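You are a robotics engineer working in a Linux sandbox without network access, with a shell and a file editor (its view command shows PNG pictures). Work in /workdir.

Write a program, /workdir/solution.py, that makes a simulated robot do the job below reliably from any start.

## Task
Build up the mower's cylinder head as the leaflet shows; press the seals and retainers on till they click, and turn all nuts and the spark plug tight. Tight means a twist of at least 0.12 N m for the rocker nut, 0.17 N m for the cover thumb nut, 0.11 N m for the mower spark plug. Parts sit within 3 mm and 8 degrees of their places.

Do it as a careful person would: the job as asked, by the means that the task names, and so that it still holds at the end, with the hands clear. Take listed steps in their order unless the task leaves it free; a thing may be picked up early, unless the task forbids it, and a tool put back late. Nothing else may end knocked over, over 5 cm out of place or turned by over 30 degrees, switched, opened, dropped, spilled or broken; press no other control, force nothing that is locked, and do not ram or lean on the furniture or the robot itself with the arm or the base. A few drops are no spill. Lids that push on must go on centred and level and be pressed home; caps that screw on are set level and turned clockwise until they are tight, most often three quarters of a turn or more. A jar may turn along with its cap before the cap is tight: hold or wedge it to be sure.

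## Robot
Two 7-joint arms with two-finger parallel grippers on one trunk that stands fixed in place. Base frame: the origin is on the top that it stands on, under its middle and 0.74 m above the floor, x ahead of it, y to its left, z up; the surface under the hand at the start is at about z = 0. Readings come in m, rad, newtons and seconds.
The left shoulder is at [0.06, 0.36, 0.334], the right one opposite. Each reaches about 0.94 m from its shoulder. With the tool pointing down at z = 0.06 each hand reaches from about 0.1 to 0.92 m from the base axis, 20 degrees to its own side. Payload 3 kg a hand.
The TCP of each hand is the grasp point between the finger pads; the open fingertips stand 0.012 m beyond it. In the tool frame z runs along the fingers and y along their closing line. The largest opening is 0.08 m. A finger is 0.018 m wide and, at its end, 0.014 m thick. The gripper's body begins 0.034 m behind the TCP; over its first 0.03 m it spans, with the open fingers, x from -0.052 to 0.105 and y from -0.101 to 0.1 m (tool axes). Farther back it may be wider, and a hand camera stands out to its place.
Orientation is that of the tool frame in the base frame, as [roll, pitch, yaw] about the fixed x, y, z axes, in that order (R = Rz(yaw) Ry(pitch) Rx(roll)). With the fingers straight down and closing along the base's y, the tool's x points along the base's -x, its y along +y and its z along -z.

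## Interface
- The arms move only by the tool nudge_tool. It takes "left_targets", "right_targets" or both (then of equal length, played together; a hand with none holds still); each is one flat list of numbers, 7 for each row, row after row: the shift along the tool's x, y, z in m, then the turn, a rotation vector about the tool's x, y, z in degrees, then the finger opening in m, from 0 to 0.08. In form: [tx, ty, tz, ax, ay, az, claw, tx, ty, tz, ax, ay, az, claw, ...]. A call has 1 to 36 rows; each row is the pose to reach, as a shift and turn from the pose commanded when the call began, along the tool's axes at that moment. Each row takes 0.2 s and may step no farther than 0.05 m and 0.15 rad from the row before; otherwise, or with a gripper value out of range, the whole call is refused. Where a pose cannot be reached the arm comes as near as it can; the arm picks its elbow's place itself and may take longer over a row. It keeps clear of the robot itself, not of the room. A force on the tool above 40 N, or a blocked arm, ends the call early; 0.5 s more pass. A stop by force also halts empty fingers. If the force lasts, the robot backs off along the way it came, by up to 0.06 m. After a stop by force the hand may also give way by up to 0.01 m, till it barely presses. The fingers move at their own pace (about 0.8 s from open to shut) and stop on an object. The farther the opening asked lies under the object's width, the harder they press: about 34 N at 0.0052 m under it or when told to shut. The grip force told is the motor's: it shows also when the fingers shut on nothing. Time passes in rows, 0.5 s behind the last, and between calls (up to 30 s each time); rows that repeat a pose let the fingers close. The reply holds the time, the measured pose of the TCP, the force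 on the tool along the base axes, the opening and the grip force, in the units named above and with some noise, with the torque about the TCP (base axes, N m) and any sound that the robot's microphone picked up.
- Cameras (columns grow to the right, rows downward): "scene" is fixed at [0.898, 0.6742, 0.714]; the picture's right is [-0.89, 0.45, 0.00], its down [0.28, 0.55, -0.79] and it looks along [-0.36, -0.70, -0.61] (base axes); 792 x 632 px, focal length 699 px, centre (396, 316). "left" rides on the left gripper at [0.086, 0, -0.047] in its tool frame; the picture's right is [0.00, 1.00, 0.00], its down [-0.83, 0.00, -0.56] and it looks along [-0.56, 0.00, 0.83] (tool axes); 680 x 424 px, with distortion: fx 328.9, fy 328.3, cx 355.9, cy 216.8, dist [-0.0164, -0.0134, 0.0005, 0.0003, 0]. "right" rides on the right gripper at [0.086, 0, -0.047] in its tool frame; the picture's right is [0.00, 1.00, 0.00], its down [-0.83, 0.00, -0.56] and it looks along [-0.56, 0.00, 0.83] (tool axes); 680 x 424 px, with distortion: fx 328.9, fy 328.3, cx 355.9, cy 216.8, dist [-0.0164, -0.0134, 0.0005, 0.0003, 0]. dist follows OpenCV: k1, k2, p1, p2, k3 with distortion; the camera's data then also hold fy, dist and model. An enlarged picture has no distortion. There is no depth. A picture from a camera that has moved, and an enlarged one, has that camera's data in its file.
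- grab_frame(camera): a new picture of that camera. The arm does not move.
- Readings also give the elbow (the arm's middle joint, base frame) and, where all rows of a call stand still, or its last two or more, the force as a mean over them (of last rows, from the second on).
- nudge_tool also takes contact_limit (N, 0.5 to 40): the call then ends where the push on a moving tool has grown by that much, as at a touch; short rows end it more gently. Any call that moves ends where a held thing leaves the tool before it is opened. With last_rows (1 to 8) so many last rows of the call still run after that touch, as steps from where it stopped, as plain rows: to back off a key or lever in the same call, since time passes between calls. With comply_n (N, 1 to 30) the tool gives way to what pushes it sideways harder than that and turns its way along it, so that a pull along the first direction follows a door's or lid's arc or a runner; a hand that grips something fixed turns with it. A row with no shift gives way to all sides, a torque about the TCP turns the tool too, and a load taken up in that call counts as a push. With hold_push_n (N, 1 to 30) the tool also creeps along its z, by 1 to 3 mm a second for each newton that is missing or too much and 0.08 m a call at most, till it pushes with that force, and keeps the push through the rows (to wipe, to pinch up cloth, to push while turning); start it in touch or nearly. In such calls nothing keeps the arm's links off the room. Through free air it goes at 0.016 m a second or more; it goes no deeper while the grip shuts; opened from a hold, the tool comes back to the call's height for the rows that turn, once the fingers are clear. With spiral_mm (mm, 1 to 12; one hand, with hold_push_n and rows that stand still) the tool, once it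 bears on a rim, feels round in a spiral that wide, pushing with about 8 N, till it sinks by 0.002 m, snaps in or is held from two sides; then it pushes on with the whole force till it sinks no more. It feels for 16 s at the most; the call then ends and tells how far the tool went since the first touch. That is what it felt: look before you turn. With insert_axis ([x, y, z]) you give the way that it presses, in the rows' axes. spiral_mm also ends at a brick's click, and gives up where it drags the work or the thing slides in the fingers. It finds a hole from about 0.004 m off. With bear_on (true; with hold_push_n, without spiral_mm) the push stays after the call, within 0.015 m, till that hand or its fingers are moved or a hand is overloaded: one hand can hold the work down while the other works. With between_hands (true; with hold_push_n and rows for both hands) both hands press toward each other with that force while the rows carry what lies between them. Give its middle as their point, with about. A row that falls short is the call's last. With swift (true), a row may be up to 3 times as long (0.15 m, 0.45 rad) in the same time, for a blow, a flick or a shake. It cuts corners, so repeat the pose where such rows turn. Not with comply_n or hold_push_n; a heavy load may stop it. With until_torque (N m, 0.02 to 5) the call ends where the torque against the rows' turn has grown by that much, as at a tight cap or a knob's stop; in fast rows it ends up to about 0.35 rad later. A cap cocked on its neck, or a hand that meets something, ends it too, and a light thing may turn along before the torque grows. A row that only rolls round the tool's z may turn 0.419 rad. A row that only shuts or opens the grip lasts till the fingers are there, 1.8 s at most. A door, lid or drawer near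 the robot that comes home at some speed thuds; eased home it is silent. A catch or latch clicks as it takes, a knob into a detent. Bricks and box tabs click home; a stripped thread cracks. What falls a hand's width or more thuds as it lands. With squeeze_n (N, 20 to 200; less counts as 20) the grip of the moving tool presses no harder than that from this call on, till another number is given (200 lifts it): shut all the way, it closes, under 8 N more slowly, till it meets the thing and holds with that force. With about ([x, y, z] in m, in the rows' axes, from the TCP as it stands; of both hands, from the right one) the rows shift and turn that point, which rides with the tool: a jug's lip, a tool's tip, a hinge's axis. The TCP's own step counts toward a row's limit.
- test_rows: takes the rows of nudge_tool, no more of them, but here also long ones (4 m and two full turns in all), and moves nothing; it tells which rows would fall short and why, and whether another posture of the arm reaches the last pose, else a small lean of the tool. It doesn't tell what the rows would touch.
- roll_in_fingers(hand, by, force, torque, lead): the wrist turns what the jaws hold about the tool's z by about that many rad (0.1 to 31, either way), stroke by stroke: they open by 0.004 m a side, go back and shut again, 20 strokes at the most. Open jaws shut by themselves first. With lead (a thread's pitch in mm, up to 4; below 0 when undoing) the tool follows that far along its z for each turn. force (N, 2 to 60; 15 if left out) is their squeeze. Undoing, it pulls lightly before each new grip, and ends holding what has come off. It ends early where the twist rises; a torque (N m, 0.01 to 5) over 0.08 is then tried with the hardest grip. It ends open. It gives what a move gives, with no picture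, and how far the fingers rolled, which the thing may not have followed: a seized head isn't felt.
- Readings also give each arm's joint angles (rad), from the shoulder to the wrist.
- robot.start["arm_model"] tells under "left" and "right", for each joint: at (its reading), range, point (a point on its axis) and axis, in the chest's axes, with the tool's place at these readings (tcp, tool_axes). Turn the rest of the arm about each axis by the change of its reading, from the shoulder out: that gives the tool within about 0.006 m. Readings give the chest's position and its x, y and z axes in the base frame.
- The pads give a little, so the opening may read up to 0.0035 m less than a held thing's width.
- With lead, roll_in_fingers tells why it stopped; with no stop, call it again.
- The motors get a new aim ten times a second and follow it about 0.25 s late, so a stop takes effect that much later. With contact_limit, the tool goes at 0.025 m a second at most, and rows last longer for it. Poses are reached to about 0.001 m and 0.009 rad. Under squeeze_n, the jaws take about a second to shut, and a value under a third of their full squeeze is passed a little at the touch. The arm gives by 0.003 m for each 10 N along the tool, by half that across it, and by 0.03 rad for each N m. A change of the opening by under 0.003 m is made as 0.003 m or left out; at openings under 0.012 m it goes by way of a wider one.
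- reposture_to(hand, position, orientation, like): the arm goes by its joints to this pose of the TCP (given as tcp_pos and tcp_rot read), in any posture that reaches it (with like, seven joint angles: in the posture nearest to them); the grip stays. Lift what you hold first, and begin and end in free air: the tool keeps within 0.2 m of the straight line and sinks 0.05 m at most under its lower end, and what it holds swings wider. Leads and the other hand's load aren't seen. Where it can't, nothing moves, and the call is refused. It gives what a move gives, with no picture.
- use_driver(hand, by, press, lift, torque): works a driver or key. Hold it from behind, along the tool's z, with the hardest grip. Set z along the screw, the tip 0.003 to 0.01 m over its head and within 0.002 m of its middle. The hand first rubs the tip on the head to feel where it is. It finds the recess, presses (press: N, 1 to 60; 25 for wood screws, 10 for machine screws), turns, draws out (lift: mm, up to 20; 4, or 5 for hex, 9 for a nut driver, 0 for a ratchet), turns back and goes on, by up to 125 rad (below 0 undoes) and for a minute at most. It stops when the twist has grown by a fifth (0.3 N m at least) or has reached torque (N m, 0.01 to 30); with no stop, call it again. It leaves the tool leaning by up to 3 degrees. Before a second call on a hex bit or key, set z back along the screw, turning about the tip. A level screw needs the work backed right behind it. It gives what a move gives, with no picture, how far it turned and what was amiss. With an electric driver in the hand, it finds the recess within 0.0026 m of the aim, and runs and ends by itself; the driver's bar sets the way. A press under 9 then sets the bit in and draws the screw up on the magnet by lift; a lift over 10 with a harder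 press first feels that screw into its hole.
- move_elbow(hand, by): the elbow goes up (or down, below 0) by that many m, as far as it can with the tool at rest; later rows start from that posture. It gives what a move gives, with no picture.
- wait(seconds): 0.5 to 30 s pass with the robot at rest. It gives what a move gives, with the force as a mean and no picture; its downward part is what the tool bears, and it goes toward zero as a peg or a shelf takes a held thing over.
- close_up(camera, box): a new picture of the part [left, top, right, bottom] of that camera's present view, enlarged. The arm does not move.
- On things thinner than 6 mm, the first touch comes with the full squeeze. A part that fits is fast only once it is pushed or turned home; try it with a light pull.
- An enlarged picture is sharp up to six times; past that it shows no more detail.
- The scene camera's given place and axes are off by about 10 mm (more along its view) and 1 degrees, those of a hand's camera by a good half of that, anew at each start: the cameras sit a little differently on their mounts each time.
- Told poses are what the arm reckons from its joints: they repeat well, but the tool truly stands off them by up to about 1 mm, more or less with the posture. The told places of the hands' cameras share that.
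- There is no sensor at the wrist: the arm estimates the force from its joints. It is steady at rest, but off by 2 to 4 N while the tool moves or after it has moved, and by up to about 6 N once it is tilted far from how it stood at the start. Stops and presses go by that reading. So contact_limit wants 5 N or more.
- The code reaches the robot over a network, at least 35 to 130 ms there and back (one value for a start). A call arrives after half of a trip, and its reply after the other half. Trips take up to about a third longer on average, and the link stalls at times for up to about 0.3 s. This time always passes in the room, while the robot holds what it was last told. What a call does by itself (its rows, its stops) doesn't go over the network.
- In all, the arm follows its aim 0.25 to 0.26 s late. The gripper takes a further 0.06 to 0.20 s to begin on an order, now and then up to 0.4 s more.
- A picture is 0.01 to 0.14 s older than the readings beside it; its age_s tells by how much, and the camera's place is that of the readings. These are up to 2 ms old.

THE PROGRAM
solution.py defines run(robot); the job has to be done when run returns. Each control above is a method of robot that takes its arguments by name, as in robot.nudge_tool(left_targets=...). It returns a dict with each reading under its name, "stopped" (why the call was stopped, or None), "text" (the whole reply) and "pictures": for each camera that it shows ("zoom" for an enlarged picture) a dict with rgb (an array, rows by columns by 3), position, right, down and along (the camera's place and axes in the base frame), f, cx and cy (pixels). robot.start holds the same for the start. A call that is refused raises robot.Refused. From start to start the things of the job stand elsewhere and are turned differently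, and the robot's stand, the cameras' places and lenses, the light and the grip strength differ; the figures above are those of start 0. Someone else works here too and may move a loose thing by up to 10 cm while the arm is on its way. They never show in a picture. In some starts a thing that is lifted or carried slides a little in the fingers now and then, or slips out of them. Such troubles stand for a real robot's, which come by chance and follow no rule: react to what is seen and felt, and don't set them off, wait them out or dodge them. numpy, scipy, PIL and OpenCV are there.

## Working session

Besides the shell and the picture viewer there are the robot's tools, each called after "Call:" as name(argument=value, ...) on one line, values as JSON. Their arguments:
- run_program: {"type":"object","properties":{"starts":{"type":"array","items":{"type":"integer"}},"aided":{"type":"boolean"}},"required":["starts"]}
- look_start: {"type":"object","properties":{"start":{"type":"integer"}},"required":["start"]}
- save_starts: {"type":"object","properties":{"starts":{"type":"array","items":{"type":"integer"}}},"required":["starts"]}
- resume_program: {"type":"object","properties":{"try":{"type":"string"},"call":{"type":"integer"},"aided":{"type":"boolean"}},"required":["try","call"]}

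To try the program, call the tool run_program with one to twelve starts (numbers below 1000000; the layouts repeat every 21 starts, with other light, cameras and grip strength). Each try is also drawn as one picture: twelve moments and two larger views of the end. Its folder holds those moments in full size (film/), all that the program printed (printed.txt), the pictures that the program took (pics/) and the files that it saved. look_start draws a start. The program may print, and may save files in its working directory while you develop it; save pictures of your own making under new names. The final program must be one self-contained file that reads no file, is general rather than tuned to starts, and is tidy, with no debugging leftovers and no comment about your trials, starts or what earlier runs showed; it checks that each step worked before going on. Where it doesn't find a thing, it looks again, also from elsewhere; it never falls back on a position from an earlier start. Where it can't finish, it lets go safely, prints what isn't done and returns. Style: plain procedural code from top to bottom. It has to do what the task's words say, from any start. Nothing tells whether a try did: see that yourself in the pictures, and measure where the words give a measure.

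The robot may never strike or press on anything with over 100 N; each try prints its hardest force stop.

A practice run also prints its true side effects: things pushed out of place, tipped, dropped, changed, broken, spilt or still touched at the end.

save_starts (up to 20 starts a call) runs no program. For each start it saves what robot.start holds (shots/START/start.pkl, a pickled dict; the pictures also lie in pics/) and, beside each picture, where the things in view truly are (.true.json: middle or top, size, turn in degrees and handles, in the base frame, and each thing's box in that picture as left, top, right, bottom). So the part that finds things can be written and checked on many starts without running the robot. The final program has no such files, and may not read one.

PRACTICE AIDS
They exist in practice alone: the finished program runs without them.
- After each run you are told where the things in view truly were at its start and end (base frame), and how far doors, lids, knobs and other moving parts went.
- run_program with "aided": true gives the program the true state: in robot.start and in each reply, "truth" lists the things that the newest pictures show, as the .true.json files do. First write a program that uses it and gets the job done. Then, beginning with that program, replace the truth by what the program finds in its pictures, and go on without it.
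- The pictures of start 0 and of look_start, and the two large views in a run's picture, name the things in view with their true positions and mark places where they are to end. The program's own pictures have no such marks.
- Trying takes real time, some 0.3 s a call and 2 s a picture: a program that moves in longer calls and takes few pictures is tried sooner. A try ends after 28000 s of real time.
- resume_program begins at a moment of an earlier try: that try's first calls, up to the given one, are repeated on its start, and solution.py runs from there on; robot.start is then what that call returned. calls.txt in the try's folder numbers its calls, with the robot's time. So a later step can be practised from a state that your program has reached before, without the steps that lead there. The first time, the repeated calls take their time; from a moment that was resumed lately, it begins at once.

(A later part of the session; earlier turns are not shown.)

```bash
cd /workdir; sed -n 1010,1480p final.py
```

```text
    heights = np.full(shot['rgb'].shape[:2], np.nan)
    border = np.ones((9, 9), np.uint8)
    for piece, frame in [(TABLE, raised(state['head'][shot['hand']], -DECK))] + pieces:
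        face = dict(piece, bottom=piece['top'])
        heights[cv2.dilate(silhouette(shot, [face if 'bottom' not in piece else piece], frame), border) > 0] = np.nan
        if piece.get('flat'):
            heights[cv2.erode(silhouette(shot, [face], frame), border) > 0] = frame[2, 3] + piece['top']
    heights[cv2.dilate(silhouette(shot, fingers(shot['opening']), shot['tool']), border, iterations=3) > 0] = np.nan
    return heights


def strays(shot, kind, things):
    """Spots where a picture has something on a face that should be bare, each with its promise."""
    heights = bare_faces(shot, things)
    edges = (np.abs(edge_field(shot)) > 0.62) & ~np.isnan(heights)
    colour = cv2.dilate(coloured(shot, colour_of(kind)), np.ones((3, 3)))
    count, labels = cv2.connectedComponents(cv2.dilate(edges.astype(np.uint8), np.ones((5, 5))))
    lens = np.array([[shot['f'], 0, shot['cx']], [0, shot['fy'], shot['cy']], [0, 0, 1]])
    eye, found = eye_of(shot), []
    for label in range(1, count):
        patch = edges & (labels == label)
        if patch.sum() > 20:
            pixel = np.argwhere(patch).mean(0)[None, None, ::-1] + 0.5
            ray = eye[:3, :3] @ [*cv2.undistortPoints(pixel, lens, np.array(shot['dist'])).ravel(), 1]
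            floor = np.median(heights[patch])
            spot = place_of(eye) + ray * (floor + 7 - eye[2, 3]) / ray[2] - [0, 0, 7]
            found.append(((colour[patch].mean() + 0.2) * min(patch.sum(), 100), spot))
    return found


def attitudes(shot, kind, spot, search):
    """For each way that a part may lie, the poses near a spot that best suit a picture from above."""
    guesses = []
    for roll in FALLS[kind]['rolls']:
        lying = resting(kind, pose(roll=roll))
        step = 360 if kind in ROUND and roll % 180 == 0 else 4 if kind == 'pushrod' else 10
        rated = []
        for yaw in range(0, 360, step):
            frame = pose(*spot, yaw) @ lying
            points, along, weights = outline(shot, kind, frame)
            span = search * pixel_scale(shot, frame)
            shift, score = peak(edge_scores(shot, *drawn(shot, frame, points, along), weights, span)
                                + colour_scores(shot, colours_of(kind), kind, frame, span))
            rated.append((score, yaw, shifted(shot, frame, shift)))
        for _ in range(2):
            if rated:
                _, yaw, frame = max(rated, key=lambda entry: entry[:2])
                guesses.append(frame)
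                rated = [entry for entry in rated if abs(wrap(entry[1] - yaw)) > 40]
    return guesses


def coverage(evidence, blur, turns, places):
    """How well the marks of a part lie on their colours, for each of many poses."""
    total = 0
    for shot, marks, signs, scale in evidence:
        pixels = project(shot, np.einsum('nij,kj->nki', turns.as_matrix(), marks) + places[:, None])
        soft = cv2.GaussianBlur(signs, (0, 0), blur * scale)
        total += cv2.remap(soft, pixels.astype(np.float32), None, cv2.INTER_LINEAR).mean(1) * len(marks) ** 0.5
    return total


def leanings(shots, kind, spot):
    """The poses near a spot, at any lean and height, in which a large part best explains the pictures."""
    evidence = []
    for shot, (colour, marks) in product(shots, MARKS[kind].items()):
        lookalikes = [thing for thing in obstacles(shot['hand'])
                      if thing['kind'] != kind and (colour_of(thing['kind']) == 'warm') == (colour == 'warm')]
        signs = coloured(shot, colour) * np.where(bare_faces(shot, lookalikes) < spot[2] + 3, 1, 0.35)
        evidence.append((shot, marks, signs, pixel_scale(shot, pose(*spot))))
    dice = np.random.default_rng(0)
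    turns = Rotation.from_euler('zxz', dice.uniform([0, 0, 0], [180, 70, 360], (30000, 3)), degrees=True)
    places = spot + dice.uniform([-170, -170, 0], [170, 170, 150], (30000, 3))
    best = np.argsort(-coverage(evidence, 12, turns, places))[:150]
    for step in np.geomspace(16, 1, 16):
        changes = dice.normal(0, step, (150 * 30, 6)) * (np.arange(150 * 30) % 30 > 0)[:, None]
        turns = Rotation.from_rotvec(changes[:, 3:] * 0.7, degrees=True) * turns[best.repeat(30)]
        places = places[best.repeat(30)] + changes[:, :3]
        places[:, 2] = np.maximum(places[:, 2], spot[2] - (turns.as_matrix()[:, 2] @ FLANGE.T).min(1))
        scores = coverage(evidence, 1 + step / 2, turns, places)
        best = scores.reshape(150, 30).argmax(1) + 30 * np.arange(150)
    guesses = []
    for index in sorted(best, key=lambda index: -scores[index]):
        frame = small([*places[index], *turns[index].as_rotvec(degrees=True)])
        if not any(alike(frame, other @ pose(yaw=yaw), 8, 8) for other in guesses for yaw in (0, 180)):
            guesses.append(frame)
    return guesses[:10]


def side_views(hand, spot, reach):
    """Two tool poses from which the camera has a slanting view of a spot, a free one if possible."""
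    options, views = [], []
    for view in (aim(hand, spot, reach, yaw, 0) for yaw in range(-180, 180, 20)):
        eye = place_of(view @ state['mount'][hand])
        blocked = any(hidden(spot[None] + [0, 0, 8], eye, SHAPES[t['kind']], t['pose'])[0] for t in fixtures(hand))
        if reachable(hand, view) and clearance(apply(view, PALM), obstacles(hand)) > 25:
            options.append((abs(wrist_roll(hand, view)) + 360 * blocked, view))
    for _, view in sorted(options, key=lambda option: option[0]):
        if all(abs(wrap(yaw_of(view) - yaw_of(other))) > 70 for other in views):
            views.append(view)
    return views[:2]


def rate(shots, kind, guess, floor):
    """Fits one way that a part may lie. It scores by the length of edge and the colour that bear it out."""
    leeway = 1 if kind in ROUND and abs(guess[2, 2]) > 0.9 else 6
    spread = (3, 3, 3, 5, 5, 5) if kind in LARGE else (2, 2, 0.3 * leeway, leeway, leeway / 3, 6 * (leeway > 1))
    others = [thing for thing in obstacles(shots[0]['hand']) if thing['kind'] != kind]
    frame, match = fit(shots, kind, guess, spread, 2, middle_of(kind, guess), others)
    if kind in LARGE and angle_between(frame, pose()) < 2:
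        frame = pose(*place_of(frame), yaw_of(frame))
    length = sum(outline(shot, kind, frame, others)[2].sum() for shot in shots)
    face = silhouette(shots[0], SHAPES[kind][:1], frame) > 0
    colour = (coloured(shots[0], colour_of(kind)) * face).sum() / (face.sum() + 1)
    afloat = apply(frame, SKINS[kind])[:, 2].min() - floor
    merit = match + 0.5 * min(colour, 0.7) - 0.8 - 0.05 * np.clip(abs(afloat) - 1.2, 0, 3)
    if kind in LARGE:
        merit = match - 0.7 - 60 / (length + 1)
    aloft = afloat * (afloat > (3.5 if kind in LARGE else 2.5))
    sink = afloat if kind in LARGE and not aloft else min(afloat, 1)
    return merit * length, dict(kind=kind, pose=raised(frame, -sink), shot=shots[0], spread=spread,
                                floor=floor + aloft, stray=True)


def examine(hand, kind, spot, likely=()):
    """Finds out from three sides how a part lies at a spot. Gives it, or None if it is not there."""
    size = norm(SKINS[kind] - SKINS[kind].mean(0), axis=1).max()
    search, reach = 10 + 0.4 * size, 330
    if kind in LARGE:
        search, reach, spot = size, 430, np.array([*spot[:2], table_height(hand)])
    region = spot + np.vstack([at_height(box(-1, 1, -1, 1), z) for z in (0, 0.4)]) * (size + search)
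    use(hand)
    look_down(hand, *spot[:2], reach)
    shots = [picture(hand, region)]
    for view in side_views(hand, spot, reach):
        travel(hand, view, 80, view[2, 3])
        shots.append(picture(hand, region))
    guesses = leanings(shots, kind, spot) if kind in LARGE else attitudes(shots[0], kind, spot, search)
    rated = [rate(shots, kind, guess, spot[2]) for guess in [*guesses, *likely]]
    score, best = max(rated, key=lambda entry: entry[0])
    return best if score > 0 else None


def search_for(kind, shots, known):
    """Examines what the pictures show besides the known things, until it proves to be a fallen part."""
    spots = [entry for shot in shots for entry in strays(shot, kind, fixtures(shot['hand']) + known)]
    tried = []
    for _, spot in sorted(spots, key=lambda entry: -entry[0]):
        if len(tried) < 4 and all(norm(spot - other) > 25 for other in tried):
            tried.append(spot)
            thing = examine(hand_at(spot), kind, spot)
            if thing:
                state['things'] = [other for other in state['things']
                                   if other['kind'] not in PARTS or distance(other, thing) > 12] + [thing]
                return True
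    return False


# ---------------------------------------------------------------- taking parts

# grip: height of the TCP over the part's foot. width: what the jaws read on it. The others are heights
# of the foot over the deck: where it can first touch, where the hand gets it, and where it belongs.
PARTS = {
    'seal': dict(grip=14, width=13.6, entry=44, rest=8, seat=6),
    'spring': dict(grip=30, width=23.6, entry=44, rest=2, seat=0),
    'retainer': dict(grip=14.5, width=23.3, entry=44, rest=28.5, seat=27),
    'plate': dict(grip=22, width=5.2, entry=61, rest=9.5, seat=0),
    'pushrod': dict(grip=87, width=5.3, entry=3, rest=-49.5, seat=-50.5),
    'rocker': dict(grip=14, width=20.6, entry=61, rest=39, seat=39),
    'rocker nut': dict(grip=14, width=16.7, entry=61, rest=60, seat=54),
    'gasket': dict(grip=12.5, width=10.9, entry=20, rest=23, seat=0),
    'cover': dict(grip=93, width=25.2, entry=69, rest=4, seat=4),
    'thumb nut': dict(grip=32, width=21.5, entry=17, rest=15, seat=8),
    'plug': dict(grip=48, width=12, entry=-24.6, rest=-29.3, seat=-35.3),
}
TURNED = ('plate', 'rocker', 'gasket', 'cover')  # parts whose turn about the vertical matters
PLUG_TILT = 35  # the hand leans away from the cover while it holds the plug
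# For the gasket: the tool's lean, the height of the fingertips over its foot, and a cost.
GASKET_HOLDS = [(11, -5.3, 0), (0, 0.5, 14), (5, -0.1, 17), (12, -1, 20), (22, -2.5, 20), (0, -6, 2), (35, -5, 8)]
TILTS = {'pushrod': (0, 10, 20, 30, 40), 'cover': (0, 8, 16, 24), 'plug': (PLUG_TILT, PLUG_TILT + 8)}


def gasket_grips(awkward):
    """Grips across a long side. For the fingertips to reach under it, the hand must lean off the rocker nuts."""
    found = []
    for strip, s, (lean, tips, cost) in product(BOTH, BOTH, GASKET_HOLDS[:None if awkward else 5]):
        for along, tilt in product((0, 5, -5, 14, -14, 28, -28), (0, 20, -20, 40, -40)) if awkward else [(0, 0)]:
            if awkward or strip == s or lean == 0:
                grip = tool(54 * strip, along, tips, 90 * s, lean=-lean * strip * s) @ pose(pitch=tilt) @ pose(z=-TIP)
                found.append((grip, cost + 2 * (strip != s) + abs(along) / 8 + abs(tilt) / 10))
    return found


def grips(kind, awkward):
    """Tool poses in a part's frame, each with a cost. Awkward ones only serve to move it aside."""
    height = PARTS[kind]['grip']
    yaws = (0, 180) if kind in ('plate', 'rocker') else range(-180, 180, 10)
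    if kind == 'gasket':
        return gasket_grips(awkward)
    if awkward:
        return [(tool(z=max(height, 16) - 7 + rise, yaw=yaw, tilt=tilt) @ pose(aside, 0, -7),
                 abs(tilt) / 8 + abs(aside) + rise)
                for yaw in yaws for tilt in (0, 15, -15, 30, -30, 45) for aside in (0, 4, -4) for rise in (0, 2, 4)]
    if kind == 'plate':
        return [(tool(4, 0, height, yaw), 0) for yaw in yaws]  # off the middle, to pass the posts
    tilts = TILTS.get(kind, (0,))
    return [(tool(z=height, yaw=yaw, tilt=tilt), (tilt - tilts[0]) / 5 + (kind == 'cover') * abs(abs(yaw) - 90) / 20)
            for yaw in yaws for tilt in tilts]


def tilt_when_upright(held):
    """The tool's tilt at which a part that lies so in its frame would stand upright."""
    return np.degrees(np.arctan2(held[0, 2], -held[2, 2]))


def can_right(kind, grip):
    """Whether the jaws' line is an axis about which a part can be turned back onto its foot."""
    return abs(grip[2, 1]) < 0.2 and (kind not in TURNED or abs(grip[0, 1]) > 0.97)


def righting_grips(thing, awkward):
    """Tool poses in a toppled part's frame, each with a cost. The good ones can turn it a quarter turn."""
    kind, frame = thing['kind'], thing['pose']
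    inverted = frame[2, 2] < -0.7
    heading = yaw_of(middle_of(kind, frame)) + 90 if inverted else np.degrees(np.arctan2(frame[1, 2], frame[0, 2]))
    turns = range(0, 360, 15 if awkward or inverted and kind in ROUND else 180)
    found = []
    for end in (pose(), OTHER_END[kind]) if kind in OTHER_END else (pose(),):
        point = apply(frame @ end, [0, 0, FALLS[kind]['hold']])
        over = max(2.0, point[2] - thing['floor'] - 0.7)
        for tilt in (-28, -16, 0, 15, 30, 42, 50):
            sine, cosine = abs(np.sin(np.radians(tilt))), np.cos(np.radians(tilt))
            deep = np.clip((over - 9 * sine) / cosine, min(3, over / (sine + cosine)), 8)
            aside = np.sign(tilt) * max(0, 9 - (over - deep * cosine) / max(sine, 0.01))
            for turn in turns:
                grip = inv(frame) @ tool(*point, heading + turn, tilt) @ pose(aside, 0, deep - TIP)
                upright = tilt_when_upright(inv(grip) @ end)
                needed = wrap(upright - 90 * np.sign(upright) * inverted)
                short = abs(needed - np.clip(needed, -28, 52))
                if not can_right(kind, grip):
                    short = 50 + abs(tilt) / 4 + abs((turn + 45) % 90 - 45)
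                if awkward or short < 24:
                    found.append((grip @ pose(y=span_between(kind, grip).mean()), short / 2))
    return found


def span_between(kind, grip):
    """Where along the jaws' line a part begins and ends between the pads."""
    points = apply(inv(grip), SKINS[kind])
    between = points[(np.abs(points[:, 0]) < 12) & (points[:, 2] < TIP + 3), 1]
    return np.array([between.min(), between.max()])


def width_in(thing, grip):
    """What the jaws should read on a thing."""
    return np.ptp(span_between(thing['kind'], grip)) - 1 if toppled(thing) else PARTS[thing['kind']]['width']


def gripper_points(frame, opening):
    return apply(frame, np.vstack([skin(fingers(opening)), PALM]))


def gripper_room(hand, frame, opening, things, floor=0.0):
    """How far the open gripper and the wrist stay from things; nothing if they would be on the floor."""
    points = np.vstack([gripper_points(frame, opening), wrist_points(hand, frame)])
    points[:, 2] = np.where(points[:, 2] > floor + 0.3, np.maximum(points[:, 2], floor + 4), points[:, 2])
    return clearance(points, things) if points[:, 2].min() > min(floor, 0) + 0.3 else 0.0


def plan_grip(hand, thing, awkward=False, apart=(), leeway=0):
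    """The best way to take a thing: the tool's pose in its frame and the opening, or None."""
    kind, frame = thing['kind'], thing['pose']
    floor = thing.get('floor', min(0, frame[2, 3]))
    others = [other for other in obstacles(hand, thing, *apart)
              if distance(other, thing) < 320 or other['kind'] == 'leaflet']
    options = [(cost + abs(wrist_roll(hand, frame @ grip)) / 60, grip)
               for grip, cost in (righting_grips(thing, awkward) if toppled(thing) else grips(kind, awkward))
               if angle_between(frame @ grip, tool()) < 55 and reachable(hand, frame @ grip)
               and width_in(thing, grip) < 71]
    best, least = None, np.inf
    for cost, grip in sorted(options, key=lambda option: option[0]):
        for margin, extra in ((13, 0), (7, 3)):
            if cost + extra < least:
                opening = min(80, width_in(thing, grip) + margin)
                gap = gripper_room(hand, frame @ grip, opening, others, floor)
                if gap > (1.5 if awkward else 2.5) - leeway and cost + extra + max(0, 9 - gap) < least:
                    best, least = (grip, opening), cost + extra + max(0, 9 - gap)
    return best


def within_reach(hand, thing, spare=0):
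    return stretch(hand, tool(*place_of(thing['pose']) + [0, 0, PARTS[thing['kind']]['grip']])) < 690 - spare


def forget(thing):
    state['things'] = [other for other in state['things'] if other is not thing]
    state['sockets'].discard(thing.get('socket'))


def lose(kind, frame):
    """Takes note that a part has gone astray near a pose."""
    state['lost'] = (kind, place_of(frame))
    state['fallen'].add(kind)


def look_again(hand, thing):
    """Examines a thing that may not be standing as it did at first."""
    forget(thing)
    spot = place_of(middle_of(thing['kind'], thing['pose']))
    thing = examine(hand, thing['kind'], np.array([*spot[:2], thing.get('floor', table_height(hand))]))
    state['things'] += [thing] if thing else []
    return thing


def look_at(hand, thing):
    """Looks at a thing from straight above. Gives it with its exact pose, or None if it is not there."""
    kind = thing['kind']
    if thing.get('stray'):
        return look_again(hand, thing)
    use(hand)
    look_down(hand, *place_of(thing['pose'])[:2] + [35 * ('socket' in thing), 0], 330)
    scan([picture(hand)])
    near = [other for other in state['things'] if other['kind'] == kind and distance(other, thing) < 30]
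    if not near:
        return None
    thing = min(near, key=lambda other: distance(other, thing))
    shot = picture(hand, around(kind, thing['pose'], 12))
    spread = (2, 2, 0.3, *[1.5 * ('socket' in thing)] * 2, 8 if kind == 'plug' else 3 * (kind in TURNED))
    fits = [fit([shot], kind, thing['pose'] @ pose(yaw=turn), spread, 6, others=obstacles(hand, thing))
            for turn in {'plate': (0, 180), 'rocker': (0, 180), 'plug': (0, 15, 30, 45)}.get(kind, (0,))]
    frame, match = max(fits, key=lambda entry: entry[1])
    if 'socket' not in thing and (match < (0.85 if state['fallen'] else 0.38) or kind in state['fallen']):
        return look_again(hand, thing)
    if match < 0.5 and 'socket' in thing:
        forget(thing)
        return None
    thing.update(pose=frame, shot=shot, spread=spread)
    return thing


def carrying_height(kind):
    """A height of the TCP at which a part clears the head and all that is on it."""
    covered = any(fitted == 'cover' for fitted, _ in state['fitted'])
    load, hang = state['load'], PARTS[kind]['grip']
    if load:
        hang = max(hang, -(apply(load['held'], SKINS[load['kind']]) @ tcp(load['hand'])[2, :3]).min())
    return DECK + (101 if covered else 69) + hang + 18


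def gripping(hand, kind):
    return state['opening'][hand] == 0 and abs(width(hand) - (state['load'] or PARTS[kind])['width']) < 2.6


def check_grip(hand, kind):
    if not gripping(hand, kind):
        raise Trouble('the %s is not in the hand' % kind)


def drawn_back(goal, way):
    """A tool pose some way before a grip: as nearly over it as it can be with the part between the jaws."""
    upward = [0, 0, 1] - goal[2, 1] * goal[:3, 1]
    return pose(*(way * upward / norm(upward))) @ goal


def close_on(hand, thing, goal):
    """Lowers the open fingers round a part and shuts them. It is then the load."""
    kind, grip = thing['kind'], inv(thing['pose']) @ goal
    move(hand, drawn_back(goal, 28))
    if feel(hand, goal, 8) and feel(hand, goal, 8) and not alike(tcp(hand), goal, 2, 2):
        raise Trouble('something is in the way of the %s' % kind)
    settle(hand, goal)
    if not alike(tcp(hand), goal, 2.5, 2):
        raise Trouble('the hand does not get down to the %s' % kind)
    jaws(hand, 0)
    forget(thing)
    if (width(hand) < 3) if toppled(thing) else abs(width(hand) - PARTS[kind]['width']) > 2.6:
        lose(kind, thing['pose'])
        raise Trouble('the fingers did not close on the %s' % kind)
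    held = inv(tcp(hand)) @ thing['pose']
    held[1, 3] = inv(grip)[1, 3]
    if kind in OTHER_END and grip[2, 3] < OTHER_END[kind][2, 3] / 2:
        held = held @ OTHER_END[kind]
    state['load'] = dict(kind=kind, hand=hand, held=held, origin=thing,
                         width=width(hand) if toppled(thing) else PARTS[kind]['width'])


def take(hand, thing, grip, opening):
    """Takes a thing that was just looked at and lifts it."""
    kind, frame, others = thing['kind'], thing['pose'], obstacles(hand, thing)
    travel(hand, drawn_back(frame @ grip, 50), opening, carrying_height('thumb nut'))
    shot = picture(hand, around(kind, frame, 10))
    if 'shot' in thing and not toppled(thing) and (in_view(shot, frame, others) or 'socket' in thing):
        there, match = fit([shot], kind, frame, thing['spread'], 4, others=others)
        if match < 0.35 or norm(place_of(there) - place_of(frame)) > (6 if 'socket' in thing else 4):
            if 'socket' in thing:
                forget(thing)
            raise Trouble('the %s is no longer where it was' % kind)
        if not thing.get('stray'):
            spread = np.add(thing['spread'], [0, 0, 1, 0, 0, 0])
            frame = thing['pose'] = fit([thing['shot'], shot], kind, frame, spread, 2, others=others)[0]
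    if 'socket' in thing:
        state['homes'][kind] = thing
    close_on(hand, thing, frame @ grip)
    state['fixed'] += [other for other in state['things'] if other['kind'] == 'board' and kind == 'gasket']
    move(hand, raised(tcp(hand), 45), step=15)
    check_grip(hand, kind)
    if not toppled(thing):
        look_in_hand()


def look_in_hand():
    """Looks how the load lies in the fingers, and takes note if it has moved in them."""
    kind, hand, held = (state['load'][key] for key in ('kind', 'hand', 'held'))
    check_grip(hand, kind)
    shot = picture(hand, around(kind, tcp(hand) @ held, 12))
    pivot, guess, others = shot['tool'] @ pose(z=6), shot['tool'] @ held, fixtures(hand)
    spread = np.array([0.5, 0.5, 1, 0.5, 1.5, 1.5 * (kind in TURNED or kind == 'plug')])
    starts = [raised(guess, -drop) for drop in (0, 3, 6, 9, 12)]
    starts += [pivot @ pose(roll=roll) @ inv(pivot) @ guess for roll in (5, -5, 10, -10) if kind == 'gasket']
    fits = [fit([shot], kind, start, spread, 2.5 if kind == 'pushrod' else 1.5, pivot, others) for start in starts]
    if max(match for _, match in fits) < 0.6:
        starts = [pivot @ pose(pitch=pitch) @ inv(pivot) @ guess for pitch in (0, 8, -8, 16, -16)]
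        fits += [fit([shot], kind, start, spread * [3, 1, 4, 2, 2, 1], 8, pivot, others) for start in starts]
    frame, match = max(fits, key=lambda entry: (entry[1] + 0.06 * (entry is fits[0])
                                                - 0.003 * angle_between(entry[0], guess)))
    if match < 0.3:
        raise Trouble('the %s does not lie in the hand as it should' % kind)
    if kind == 'pushrod' or not alike(frame, guess, 2.2 if kind in ('spring', 'plug') else 1.3, 2.5):
        state['load']['held'] = inv(shot['tool']) @ frame


def stance():
    """The load over the origin, as upright as the hand gets it near the table, and how it will settle."""
    kind, held, origin = (state['load'][key] for key in ('kind', 'held', 'origin'))
    if not toppled(origin):
        frame = pose(yaw=-yaw_of(inv(held)))
        return raised(frame, max(0, 0.3 - gripper_points(frame @ inv(held), 30)[:, 2].min())), frame
    if not can_right(kind, inv(held)):
        return [resting(kind, pose(yaw=-yaw_of(origin['pose'] @ inv(held))) @ origin['pose'])] * 2
    upright = tilt_when_upright(held)
    wanted = upright - 90 * np.sign(upright) * (kind in state['homes'])
    for tilt in np.linspace(np.clip(wanted, -45, 72), np.clip(wanted, -24, 46), 10):
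        frame = resting(kind, tool(tilt=tilt) @ held)
        drop = max(0, 1.5 - gripper_points(frame @ inv(held), 40)[:, 2].min())
        if drop < 7:
            break
    settled = upright - 90 * np.sign(upright - tilt) * (abs(upright - tilt) > FALLS[kind]['tips'])
    return raised(frame, drop), resting(kind, tool(tilt=settled) @ held)


def free_place(next_hand, blocked):
    """Where to let go of the load, with room to take it again, and the thing that it is then."""
    kind, hand, held = (state['load'][key] for key in ('kind', 'hand', 'held'))
    here = dict(pose=tcp(hand) @ held)
    loosed, settled = stance()
    spots = np.mgrid[380:606:25, -475:476:25].reshape(2, -1).T + [0, state['head'][hand][1, 3]]
    places = [(board['pose'] @ pose(z=LOOKS[kind][1], yaw=turn - yaw_of(settled)), board, 3)
              for board in boards() for turn in (0, 180) if kind == 'gasket']
    places += [(pose(x, y, table_height(hand), yaw_of(tcp(hand)) + turn), None, 12)
               for x, y in sorted(spots, key=lambda spot: norm(spot - place_of(here['pose'])[:2]))
               for turn in (0, 45, -45, 90, -90, 135, -135, 180)]
    for place, support, gap in places:
        thing = dict(kind=kind, pose=place @ settled, floor=place[2, 3], stray=True)
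        goal, others = place @ loosed @ inv(held), obstacles(hand, support)
        if ((not blocked or distance(thing, blocked) >= distance(here, blocked) + 45)
                and within_reach(next_hand, thing, 20) and reachable(hand, goal)
                and room(thing['pose'], others) > gap
                and clearance(apply(thing['pose'], SKINS[kind]), others) > 2 * gap + 5 * toppled(thing)
                and gripper_room(hand, raised(goal, 2), state['load']['width'] + 16, obstacles(hand)) > gap
                and plan_grip(next_hand, thing)):
            return place @ loosed, thing
```

```bash
cd /workdir; sed -n 1480,1960p final.py
```

```text
            return place @ loosed, thing
    raise Trouble('there is no free place for the %s' % kind)


def socket_place():
    """The load's pose in its socket, turned so that the hand has room, or None if it can't get it there."""
    kind, hand, held = (state['load'][key] for key in ('kind', 'hand', 'held'))
    if kind not in state['homes'] or not -53 < tilt_when_upright(held) < 77 or abs(held[1, 2]) > 0.2:
        return None
    foot, things = place_of(state['homes'][kind]['pose']), obstacles(hand)
    things = [thing for thing in things if thing.get('socket') != state['homes'][kind]['socket']]
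    best, most = None, -np.inf
    for yaw in range(0, 360, 15):
        goal = pose(*foot, yaw) @ inv(held)
        gap = gripper_room(hand, goal, state['load']['width'] + 13, things) if reachable(hand, goal) else 0
        merit = min(gap, 12) - abs(wrist_roll(hand, goal)) / 30
        if gap > 1.5 and merit > most:
            best, most = pose(*foot, yaw), merit
    return best


def put_down(next_hand, blocked=None):
    """Stands the load back in its socket, or on the table away from the thing that it blocked."""
    kind, hand, held = (state['load'][key] for key in ('kind', 'hand', 'held'))
    frame = socket_place()
    frame, thing = free_place(next_hand, blocked) if frame is None else (frame, state['homes'][kind])
    travel(hand, raised(frame, 38 if 'socket' in thing else 14) @ inv(held), height=carrying_height(kind) + 25)
    check_grip(hand, kind)
    if 'socket' in thing:
        lower(frame)
        state['sockets'].add(thing['socket'])
    else:
        feel(hand, raised(frame, -1) @ inv(held))
    release(13)
    state['offered'] = False
    move(hand, raised(tcp(hand), 60))
    state['things'] = [other for other in state['things'] if other.get('socket', 0) != thing.get('socket')] + [thing]


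def lower(goal):
    """Lowers the load to a pose, feeling for the hole where it catches. Tells whether it got there."""
    kind, hand, held = (state['load'][key] for key in ('kind', 'hand', 'held'))
    for action in ('feel', 'feel', 'spiral', 'feel', 'spiral', 'feel'):
        if action == 'feel':
            feel(hand, raised(tcp(hand), goal[2, 3] - 2 - (tcp(hand) @ held)[2, 3]))
        else:
            play_rows(hand, [[0] * 7] * 3, hold_push_n=8, spiral_mm=3, insert_axis=(-tcp(hand)[2, :3]).tolist())
        miss = place_of(tcp(hand) @ held) - place_of(goal)
        check_grip(hand, kind)
        if miss[2] < (3.3 if action == 'spiral' else 2.2):
            return True
        if norm(miss[:2]) > 2.8:
            break
    return False


def release(margin):
    load, state['load'] = state['load'], None
    jaws(load['hand'], min(80, load['width'] + margin))


def movers(thing, hand):
    """The parts that it helps to move if a hand can't take a thing well, the best first."""
    near = [other for other in state['things']
            if other is not thing and other['kind'] in PARTS and distance(other, thing) < 260]
    near.sort(key=lambda other: distance(other, thing))
    yield from (other for other in near if plan_grip(hand, thing, apart=[other]))
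    yield thing
    yield from (other for other in near if plan_grip(hand, thing, True, [other]))


def make_room(thing, next_hand):
    """Moves a part to where a hand can take it well, or else a part that is in its way."""
    for mover in (mover for mover in movers(thing, next_hand) if 'socket' not in mover):
        for hand in sorted(HANDS, key=lambda hand: -SIDE[hand] * mover['pose'][1, 3]):
            if plan_grip(hand, mover, True):
                goal = (next_hand, None) if mover is thing else (hand, thing)
                mover = look_at(hand, mover)
                plan = mover and plan_grip(hand, mover, True, leeway=1.3)
                if plan:
                    take(hand, mover, *plan)
                    put_down(*goal)
                return
    raise Trouble('there is no way to get hold of the %s' % thing['kind'])


def find_lost():
    """Looks for a lost part in its socket, where it was seen last, and then all over the table."""
    (kind, spot), state['lost'] = state['lost'], None
    home, hand = state['homes'].get(kind), hand_at(spot)
    if home:
        state['sockets'].add(home['socket'])
        if look_at(hand_at(place_of(home['pose'])), home):
            return
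        state['things'] = [thing for thing in state['things'] if thing.get('socket') != home['socket']]
        state['sockets'].discard(home['socket'])
    if kind in LARGE and look_again(hand, dict(kind=kind, pose=pose(*spot))):
        return
    use(hand)
    look_down(hand, *spot[:2], 440)
    if not search_for(kind, [picture(hand)], state['things']):
        search_for(kind, overview(hand) + overview(other_hand(hand)), state['things'])


def look_everywhere(hand, kind, shift):
    """Looks all over the table for a kind of part, standing or not."""
    shots = overview(other_hand(hand), shift) + overview(hand, shift)
    scan(shots)
    if not any(thing['kind'] == kind for thing in state['things']):
        search_for(kind, shots, [thing for thing in state['things'] if thing['kind'] not in ROUND or shift == 0])


def fetch(hand, kind):
    """Finds a part of a kind and takes it upright."""
    if state['lost']:
        find_lost()
    shifts = [0, -130, 130]
    for _ in range(14):
        known = [thing for thing in state['things'] if thing['kind'] == kind]
        if not known and not shifts:
            break
        if not known:
            look_everywhere(hand, kind, shifts.pop(0))
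            continue
        known.sort(key=lambda thing: (not thing.get('stray'), plan_grip(hand, thing) is None,
                                      -SIDE[hand] * thing['pose'][1, 3]))
        thing = look_at(hand, known[0]) if within_reach(hand, known[0]) else known[0]
        if thing is None:
            continue
        plan = within_reach(hand, thing) and 'shot' in thing and plan_grip(hand, thing)
        if not plan:
            make_room(thing, hand)
            continue
        take(hand, thing, *plan)
        if not toppled(thing):
            return
        put_down(hand)
    state['sockets'] |= {socket for socket in SOCKETS if socket[0] == kind}
    raise Missing('no %s is to be found' % kind)


# ---------------------------------------------------------------- fitting parts

# In the leaflet's order: the part, the hand, its place on the head, and the tool's yaw there.
STEPS = (
    [(kind, 'left', -30, 26 * s, 0) for kind in ('seal', 'spring', 'retainer') for s in BOTH]
    + [('plate', 'left', 12, 0, 0)]
    + [(kind, 'left', u, 26 * s, 0) for kind, u in (('pushrod', 24), ('rocker', 0), ('rocker nut', 0)) for s in BOTH]
    + [('gasket', 'right', 0, 0, 90), ('cover', 'right', 0, 0, 90), ('thumb nut', 'right', 0, -80, 90),
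       ('thumb nut', 'left', 0, 80, -90), ('plug', 'left', 94, 0, 0)])

PRESSED = {'seal': 9, 'retainer': 12}  # the opening at which the fingertips bear on them

# Height of the TCP over the deck, the tool's tilt, the turn of one stroke, the turns that run the
# part down and draw it tight, and the twist wanted in N m.
THREADS = {
    'rocker nut': dict(height=72.5, tilt=0, sweep=270, turns=8.2, twist=0.12),
    'thumb nut': dict(height=46, tilt=0, sweep=70, turns=7.4, twist=0.17),
    'plug': dict(height=18, tilt=PLUG_TILT, sweep=84, turns=6.3, twist=0.11),
}


def seat_for(axis, kind, height):
    """The load's pose on its place at a height, turned so that the tool has the yaw meant for it."""
    grip_yaw = yaw_of(inv(state['load']['held']))
    if kind in LARGE:
        grip_yaw = 90 if grip_yaw > 0 else -90
    return axis @ pose(z=height, yaw=0 if kind in ('plate', 'rocker') else -grip_yaw)


def set_on(hand, kind, axis):
    """Carries the load to its place and lowers it as far as the hand gets it."""
    part = PARTS[kind]
    for _ in range(3):
        hover = seat_for(axis, kind, part['entry'] + 3)
        above = raised(hover, 10) @ inv(state['load']['held'])
        travel(hand, above, height=carrying_height(kind))
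        if wound_up(hand):
            park(hand)
            travel(hand, above, height=carrying_height(kind) + 20)
        state['offered'] = True
        look_in_hand()
        settle(hand, hover @ inv(state['load']['held']), 0.5)
        check_grip(hand, kind)
        if kind == 'gasket' or lower(seat_for(axis, kind, part['rest'])) or state['clicked']:
            return
        move(hand, raised(hover, 10) @ inv(state['load']['held']), step=10)
    raise Trouble('the %s does not go down onto its place' % kind)


def press(hand, kind, axis, height):
    """Pushes a seal or a retainer from a height down its stem with the fingertips until it clicks."""
    top = max(piece['top'] for piece in SHAPES[kind]) + TIP
    over = axis @ tool(z=height + top + 8)
    for _ in range(2):
        if state['clicked']:
            return
        move(hand, over)
        jaws(hand, PRESSED[kind])
        settle(hand, over)
        feel(hand, axis @ tool(z=PARTS[kind]['seat'] + top - 2))
        for _ in range(30):
            stopped = play_rows(hand, [[0, 0, 1.6, 0, 0, 0, PRESSED[kind]]] * 2)['stopped']
            left = (inv(axis) @ tcp(hand))[2, 3] - top - PARTS[kind]['seat']
            firm = stopped or state[hand + '_ft_force'][2] > 34
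            if state['clicked'] or firm or left < -5:
                break
        move(hand, raised(over, 12), step=10)
    if not state['clicked'] and not (firm and abs(left) < 2):
        raise Trouble('the %s did not click' % kind)


def turned_about(axis, frame, angle):
    """A pose turned clockwise about an upright axis."""
    return axis @ pose(yaw=-angle) @ inv(axis) @ frame


def start_thread(hand, kind, axis):
    """Turns a nut or the plug in the hand until a light pull shows that its thread has taken."""
    for _ in range(3):
        start = tcp(hand)
        follow(hand, [turned_about(axis, start, angle) for angle in range(7, 36, 7)])
        turned = tcp(hand)
        follow(hand, [raised(turned, 4)] * 3)
        rise = tcp(hand)[2, 3] - turned[2, 3]
        check_grip(hand, kind)
        if rise < 2.2:
            play_rows(hand, [[*(-4 * tcp(hand)[2, :3]), 0, 0, 0, 0]])
            return
        settle(hand, raised(start, 5))
        if not lower(seat_for(axis, kind, PARTS[kind]['rest'])):
            break
    raise Trouble('the thread of the %s does not take' % kind)


def stroke_start(hand, kind, axis, sweep):
    """Where a stroke begins. The long ones on the rocker nuts use most of the wrist's range."""
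    middle = axis @ tool(z=THREADS[kind]['height'], tilt=THREADS[kind]['tilt'])
    return turned_about(axis, middle, wrist_roll(hand, middle) * (kind == 'rocker nut') - sweep / 2)


def turning_rows(tilt, sweep, step, opening):
    """Rows that turn a tilted tool clockwise about the vertical."""
    down = np.array([-np.sin(np.radians(tilt)), 0, np.cos(np.radians(tilt))])
    return [[0, 0, 0, *(down * angle), opening] for angle in np.linspace(0, sweep, int(np.ceil(sweep / step)) + 1)]


def run_down(hand, kind, axis, turns):
    """Grips, turns, lets go and turns back, for so many turns. On a tight part the full grip slips."""
    tilt, sweep = THREADS[kind]['tilt'], THREADS[kind]['sweep']
    step, opening = 8.4 if tilt else 24, PARTS[kind]['width'] + 8
    stroke = turning_rows(tilt, sweep, step, 0) + turning_rows(tilt, sweep, step, opening)[::-1]
    start, left, stops = stroke_start(hand, kind, axis, sweep), int(np.ceil(turns * 360 / sweep)), 0
    while left > 0 and stops < 6:
        if state['opening'][hand] == 0:
            jaws(hand, opening)
        settle(hand, start, 1.2)
        if not alike(tcp(hand), start, 3.5, 5):
            park(hand)
            raise Trouble('the %s arm is too cramped to turn the %s' % (hand, kind))
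        count = min(36 // len(stroke), left) if left > 8 else 1
        if play_rows(hand, stroke * count)['stopped']:
            stops += 1
            jaws(hand, opening)
        else:
            left -= count


def resists(hand, kind, axis):
    """Whether a slow stroke on a nut meets the twist that is wanted."""
    thread = THREADS[kind]
    settle(hand, stroke_start(hand, kind, axis, 60), 1.2)
    jaws(hand, 0)
    check_grip(hand, kind)
    stopped = play_rows(hand, turning_rows(0, 60, 10, 0)[1:], until_torque=thread['twist'])['stopped']
    jaws(hand, PARTS[kind]['width'] + 8)
    return bool(stopped)


def flats_resist(hand, axis):
    """Turns the plug by its hexagon. Once it is tight, its corners pry the jaws apart."""
    start = axis @ tool(z=-8, yaw=30, tilt=40)
    jaws(hand, 36)
    settle(hand, raised(start, max(0, tcp(hand)[2, 3] - start[2, 3])), 1.2)
    feel(hand, start, 8)
    settle(hand, start, 1.2)
    play_rows(hand, [[0] * 7] * 2, squeeze_n=26)
    widths = [width(hand)]
    while len(widths) < 11 and widths[-1] < min(widths) + 1.3:
        play(hand, [turned_about(axis, start, 7 * len(widths))])
        widths.append(width(hand))
    play_rows(hand, [[0, 0, 0, 0, 0, 0, 36]], squeeze_n=200)
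    if not 19 < min(widths) < 24:
        raise Trouble('the hexagon of the plug is not between the fingers')
    return widths[-1] >= min(widths) + 1.3


def screw(hand, kind, axis):
    """Turns a nut or the plug, which the hand has set on its thread, until it is tight."""
    start_thread(hand, kind, axis)
    release(8)
    run_down(hand, kind, axis, THREADS[kind]['turns'])
    if kind == 'plug':
        if not any(flats_resist(hand, axis) for _ in range(8)):
            raise Trouble('the plug does not come tight')
        return
    for _ in range(2):
        if not any(resists(hand, kind, axis) for _ in range(8)):
            raise Trouble('the %s does not come tight' % kind)
        run_down(hand, kind, axis, 0.5)


def painted(shot, kind, frame):
    """How much of a part's upper rim has its colour in a picture. Steel and black parts always pass."""
    if kind not in LOOKS or LOOKS[kind][0] == 'neutral':
        return 1.0
    face = SHAPES[kind][0]
    pixels = project(shot, apply(frame, at_height(face['points'] - 2 * face['normals'], face['top'])))
    return cv2.remap(coloured(shot, LOOKS[kind][0]), pixels[None].astype(np.float32), None, cv2.INTER_LINEAR).mean()


def in_place(frame, seat):
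    error = inv(seat) @ frame
    return norm(error[:2, 3]) < 2.5 and abs(error[2, 3]) < 3.6 and angle_between(frame, seat) < 5


def locate(hand, kind, seat):
    """Looks for a part on or over its seat, from other sides too if need be. Gives its pose or None."""
    part, others = PARTS[kind], fixtures(hand)
    lifts = [0] if kind in LARGE else np.arange(0, part['entry'] - part['seat'] + 5, 7)
    spread = (0.7, 0.7, 3, 2, 2, 8 if kind == 'plug' else 3 * (kind in TURNED))
    target = place_of(seat) * [1, 1, 0] + [0, 0, DECK + 30]
    best, least = None, 0.5
    for turn in (0, 55, -55):
        if turn or norm(place_of(tcp(hand)) - target) > 150:
            try:
                travel(hand, aim(hand, target, 270 if kind in LARGE else 220, turn, 15), 40, 250)
            except Trouble:
                continue
        else:
            move(hand, raised(tcp(hand), 55))
        shot = picture(hand, np.vstack([around(kind, seat, 12), around(kind, raised(seat, lifts[-1]), 0)]))
        for lift in lifts:
            frame, match = max((fit([shot], kind, raised(seat, lift) @ pose(yaw=yaw), spread, 4, others=others)
                                for yaw in ((0, 15, 30, 45) if kind == 'plug' else (0,))), key=lambda entry: entry[1])
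            colour = painted(shot, kind, frame)
            if match > (0.78 if kind in LARGE else 0.5) and colour > 0.15 and in_place(frame, seat):
                return frame
            if match > least and colour > 0.15:
                best, least = frame, match
    if kind in LARGE:
        thing = examine(hand, kind, place_of(seat), [seat])
        centred = thing and distance(thing, dict(pose=seat)) < 6 and angle_between(thing['pose'], seat) < 9
        return thing['pose'] if centred else None
    return best


def wipe_home(frame, seat):
    """Slides the high end of a gasket that hangs on a stud with the fingertips, till its hole takes the stud."""
    end = max(apply(frame, [(0, 80 * s, 4) for s in BOTH]), key=lambda point: point[2])
    hand = 'left' if end[1] > seat[1, 3] else 'right'
    miss = (apply(seat, [0, 80 * SIDE[hand], 0]) - end)[:2]
    goal = tool(*(0.72 * end + 0.28 * place_of(frame)), -90 * SIDE[hand], -12) @ pose(z=-TIP)
    use(hand)
    travel(hand, raised(goal, 15), 0, carrying_height('gasket'))
    feel(hand, raised(goal, -4))
    touch = tcp(hand)
    swirl = [pose(*(miss + angle / 4 * np.array([np.cos(angle), np.sin(angle)]))) for angle in np.arange(0, 12, 0.5)]
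    for shifts in np.split(np.array(swirl), 4):
        if tcp(hand)[2, 3] > touch[2, 3] - 5:
            play(hand, shifts @ touch, hold_push_n=6)
    move(hand, raised(tcp(hand), 100))


def free_hand(hand):
    """Puts down what a hand still holds, or else opens it, and lifts it clear."""
    load = state['load']
    if load and load['hand'] == hand:
        try:
            load['width'] = max(width(hand), 5)
            check_grip(hand, load['kind'])
            put_down(hand)
        except SETBACKS:
            if width(hand) > 3:
                feel(hand, raised(tcp(hand), -tcp(hand)[2, 3]))
            lose(load['kind'], tcp(hand) @ load['held'])
        state['load'] = None
    if tcp(hand)[2, 3] < 230 or state['opening'][hand] == 0:
        jaws(hand, min(80, width(hand) + 10))
        move(hand, raised(tcp(hand), max(0, 230 - tcp(hand)[2, 3])))


def bring(hand, kind, axis, found):
    """Gets a part onto its place and makes it fast. found is its pose if it is on the head already."""
    if found is not None and kind in PRESSED:
        travel(hand, axis @ tool(z=90), height=carrying_height(kind))
        press(hand, kind, axis, (inv(axis) @ found)[2, 3] + 2)
        return
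    if found is not None and kind == 'gasket':
        wipe_home(found, state['head'][hand])
        return
    if found is not None and kind in THREADS:
        goal = axis @ tool(z=max((inv(axis) @ found)[2, 3] + PARTS[kind]['grip'], THREADS[kind]['height']),
                           tilt=THREADS[kind]['tilt'])
        travel(hand, raised(goal, 40), PARTS[kind]['width'] + 8, carrying_height(kind))
        close_on(hand, dict(kind=kind, pose=raised(axis, (inv(axis) @ found)[2, 3])), goal)
        lower(seat_for(axis, kind, PARTS[kind]['rest']))
    elif found is not None:
        thing = dict(kind=kind, pose=found)
        plan = plan_grip(hand, thing)
        if not plan:
            raise Trouble('the %s sits askew and cannot be taken again' % kind)
        take(hand, thing, *plan)
        set_on(hand, kind, axis)
    else:
        fetch(hand, kind)
        set_on(hand, kind, axis)
    if kind in THREADS:
        screw(hand, kind, axis)
        return
    release(13 if kind in LARGE else 8.5)
    if kind in PRESSED:
        press(hand, kind, axis, PARTS[kind]['rest'])


def fit_part(kind, hand, u, v, yaw):
    """One step of the leaflet, tried again as long as there is hope."""
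    axis = state['head'][hand] @ pose(u, v, 0, yaw)
    seat = state['head'][hand] @ pose(u, v, PARTS[kind]['seat'])
    state.update(clicked=False, offered=False)
    found, fast, searches = None, False, 0
    for attempt in range(10):
        if attempt == 2:
            state['fallen'].add(kind)
        try:
            bring(hand, kind, axis, found)
            fast = True
        except SETBACKS as trouble:
            print('Setback in fitting the %s: %s.' % (kind, trouble))
            searches += isinstance(trouble, Missing)
            if searches == 3:
                raise
            fast = state['clicked'] or kind not in PRESSED and kind not in THREADS
            for either in HANDS:
                free_hand(either)
        if state['offered'] or state['lost'] and norm((state['lost'][1] - place_of(seat))[:2]) < 70:
            use(hand)
            found = locate(hand, kind, seat)
            state['offered'] = found is not None
            if found is not None:
                state['lost'] = None
            elif not state['lost']:
                lose(kind, seat)
            if found is not None and fast and in_place(found, seat):
                state['fitted'].append((kind, inv(state['head'][hand]) @ seat))
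                return
    raise Trouble('the %s could not be fitted' % kind)


def run(robot):
    """Does the steps of the leaflet one by one, and leaves both hands empty and clear."""
    begin(robot)
    try:
        state['wanted'] = {step[0] for step in STEPS}
        survey()
        for index, step in enumerate(STEPS):
            state['wanted'] = {later[0] for later in STEPS[index:]}
            fit_part(*step)
    except SETBACKS as trouble:
        print('Stopped: %s.' % trouble)
    for hand in HANDS:
        try:
            free_hand(hand)
            park(hand)
        except SETBACKS as trouble:
            print('The %s hand is not parked: %s.' % (hand, trouble))
    missing = [step[0] for step in STEPS[len(state['fitted']):]]
    print('Not done: %s.' % ', '.join(missing) if missing else 'The cylinder head is built up.')
```

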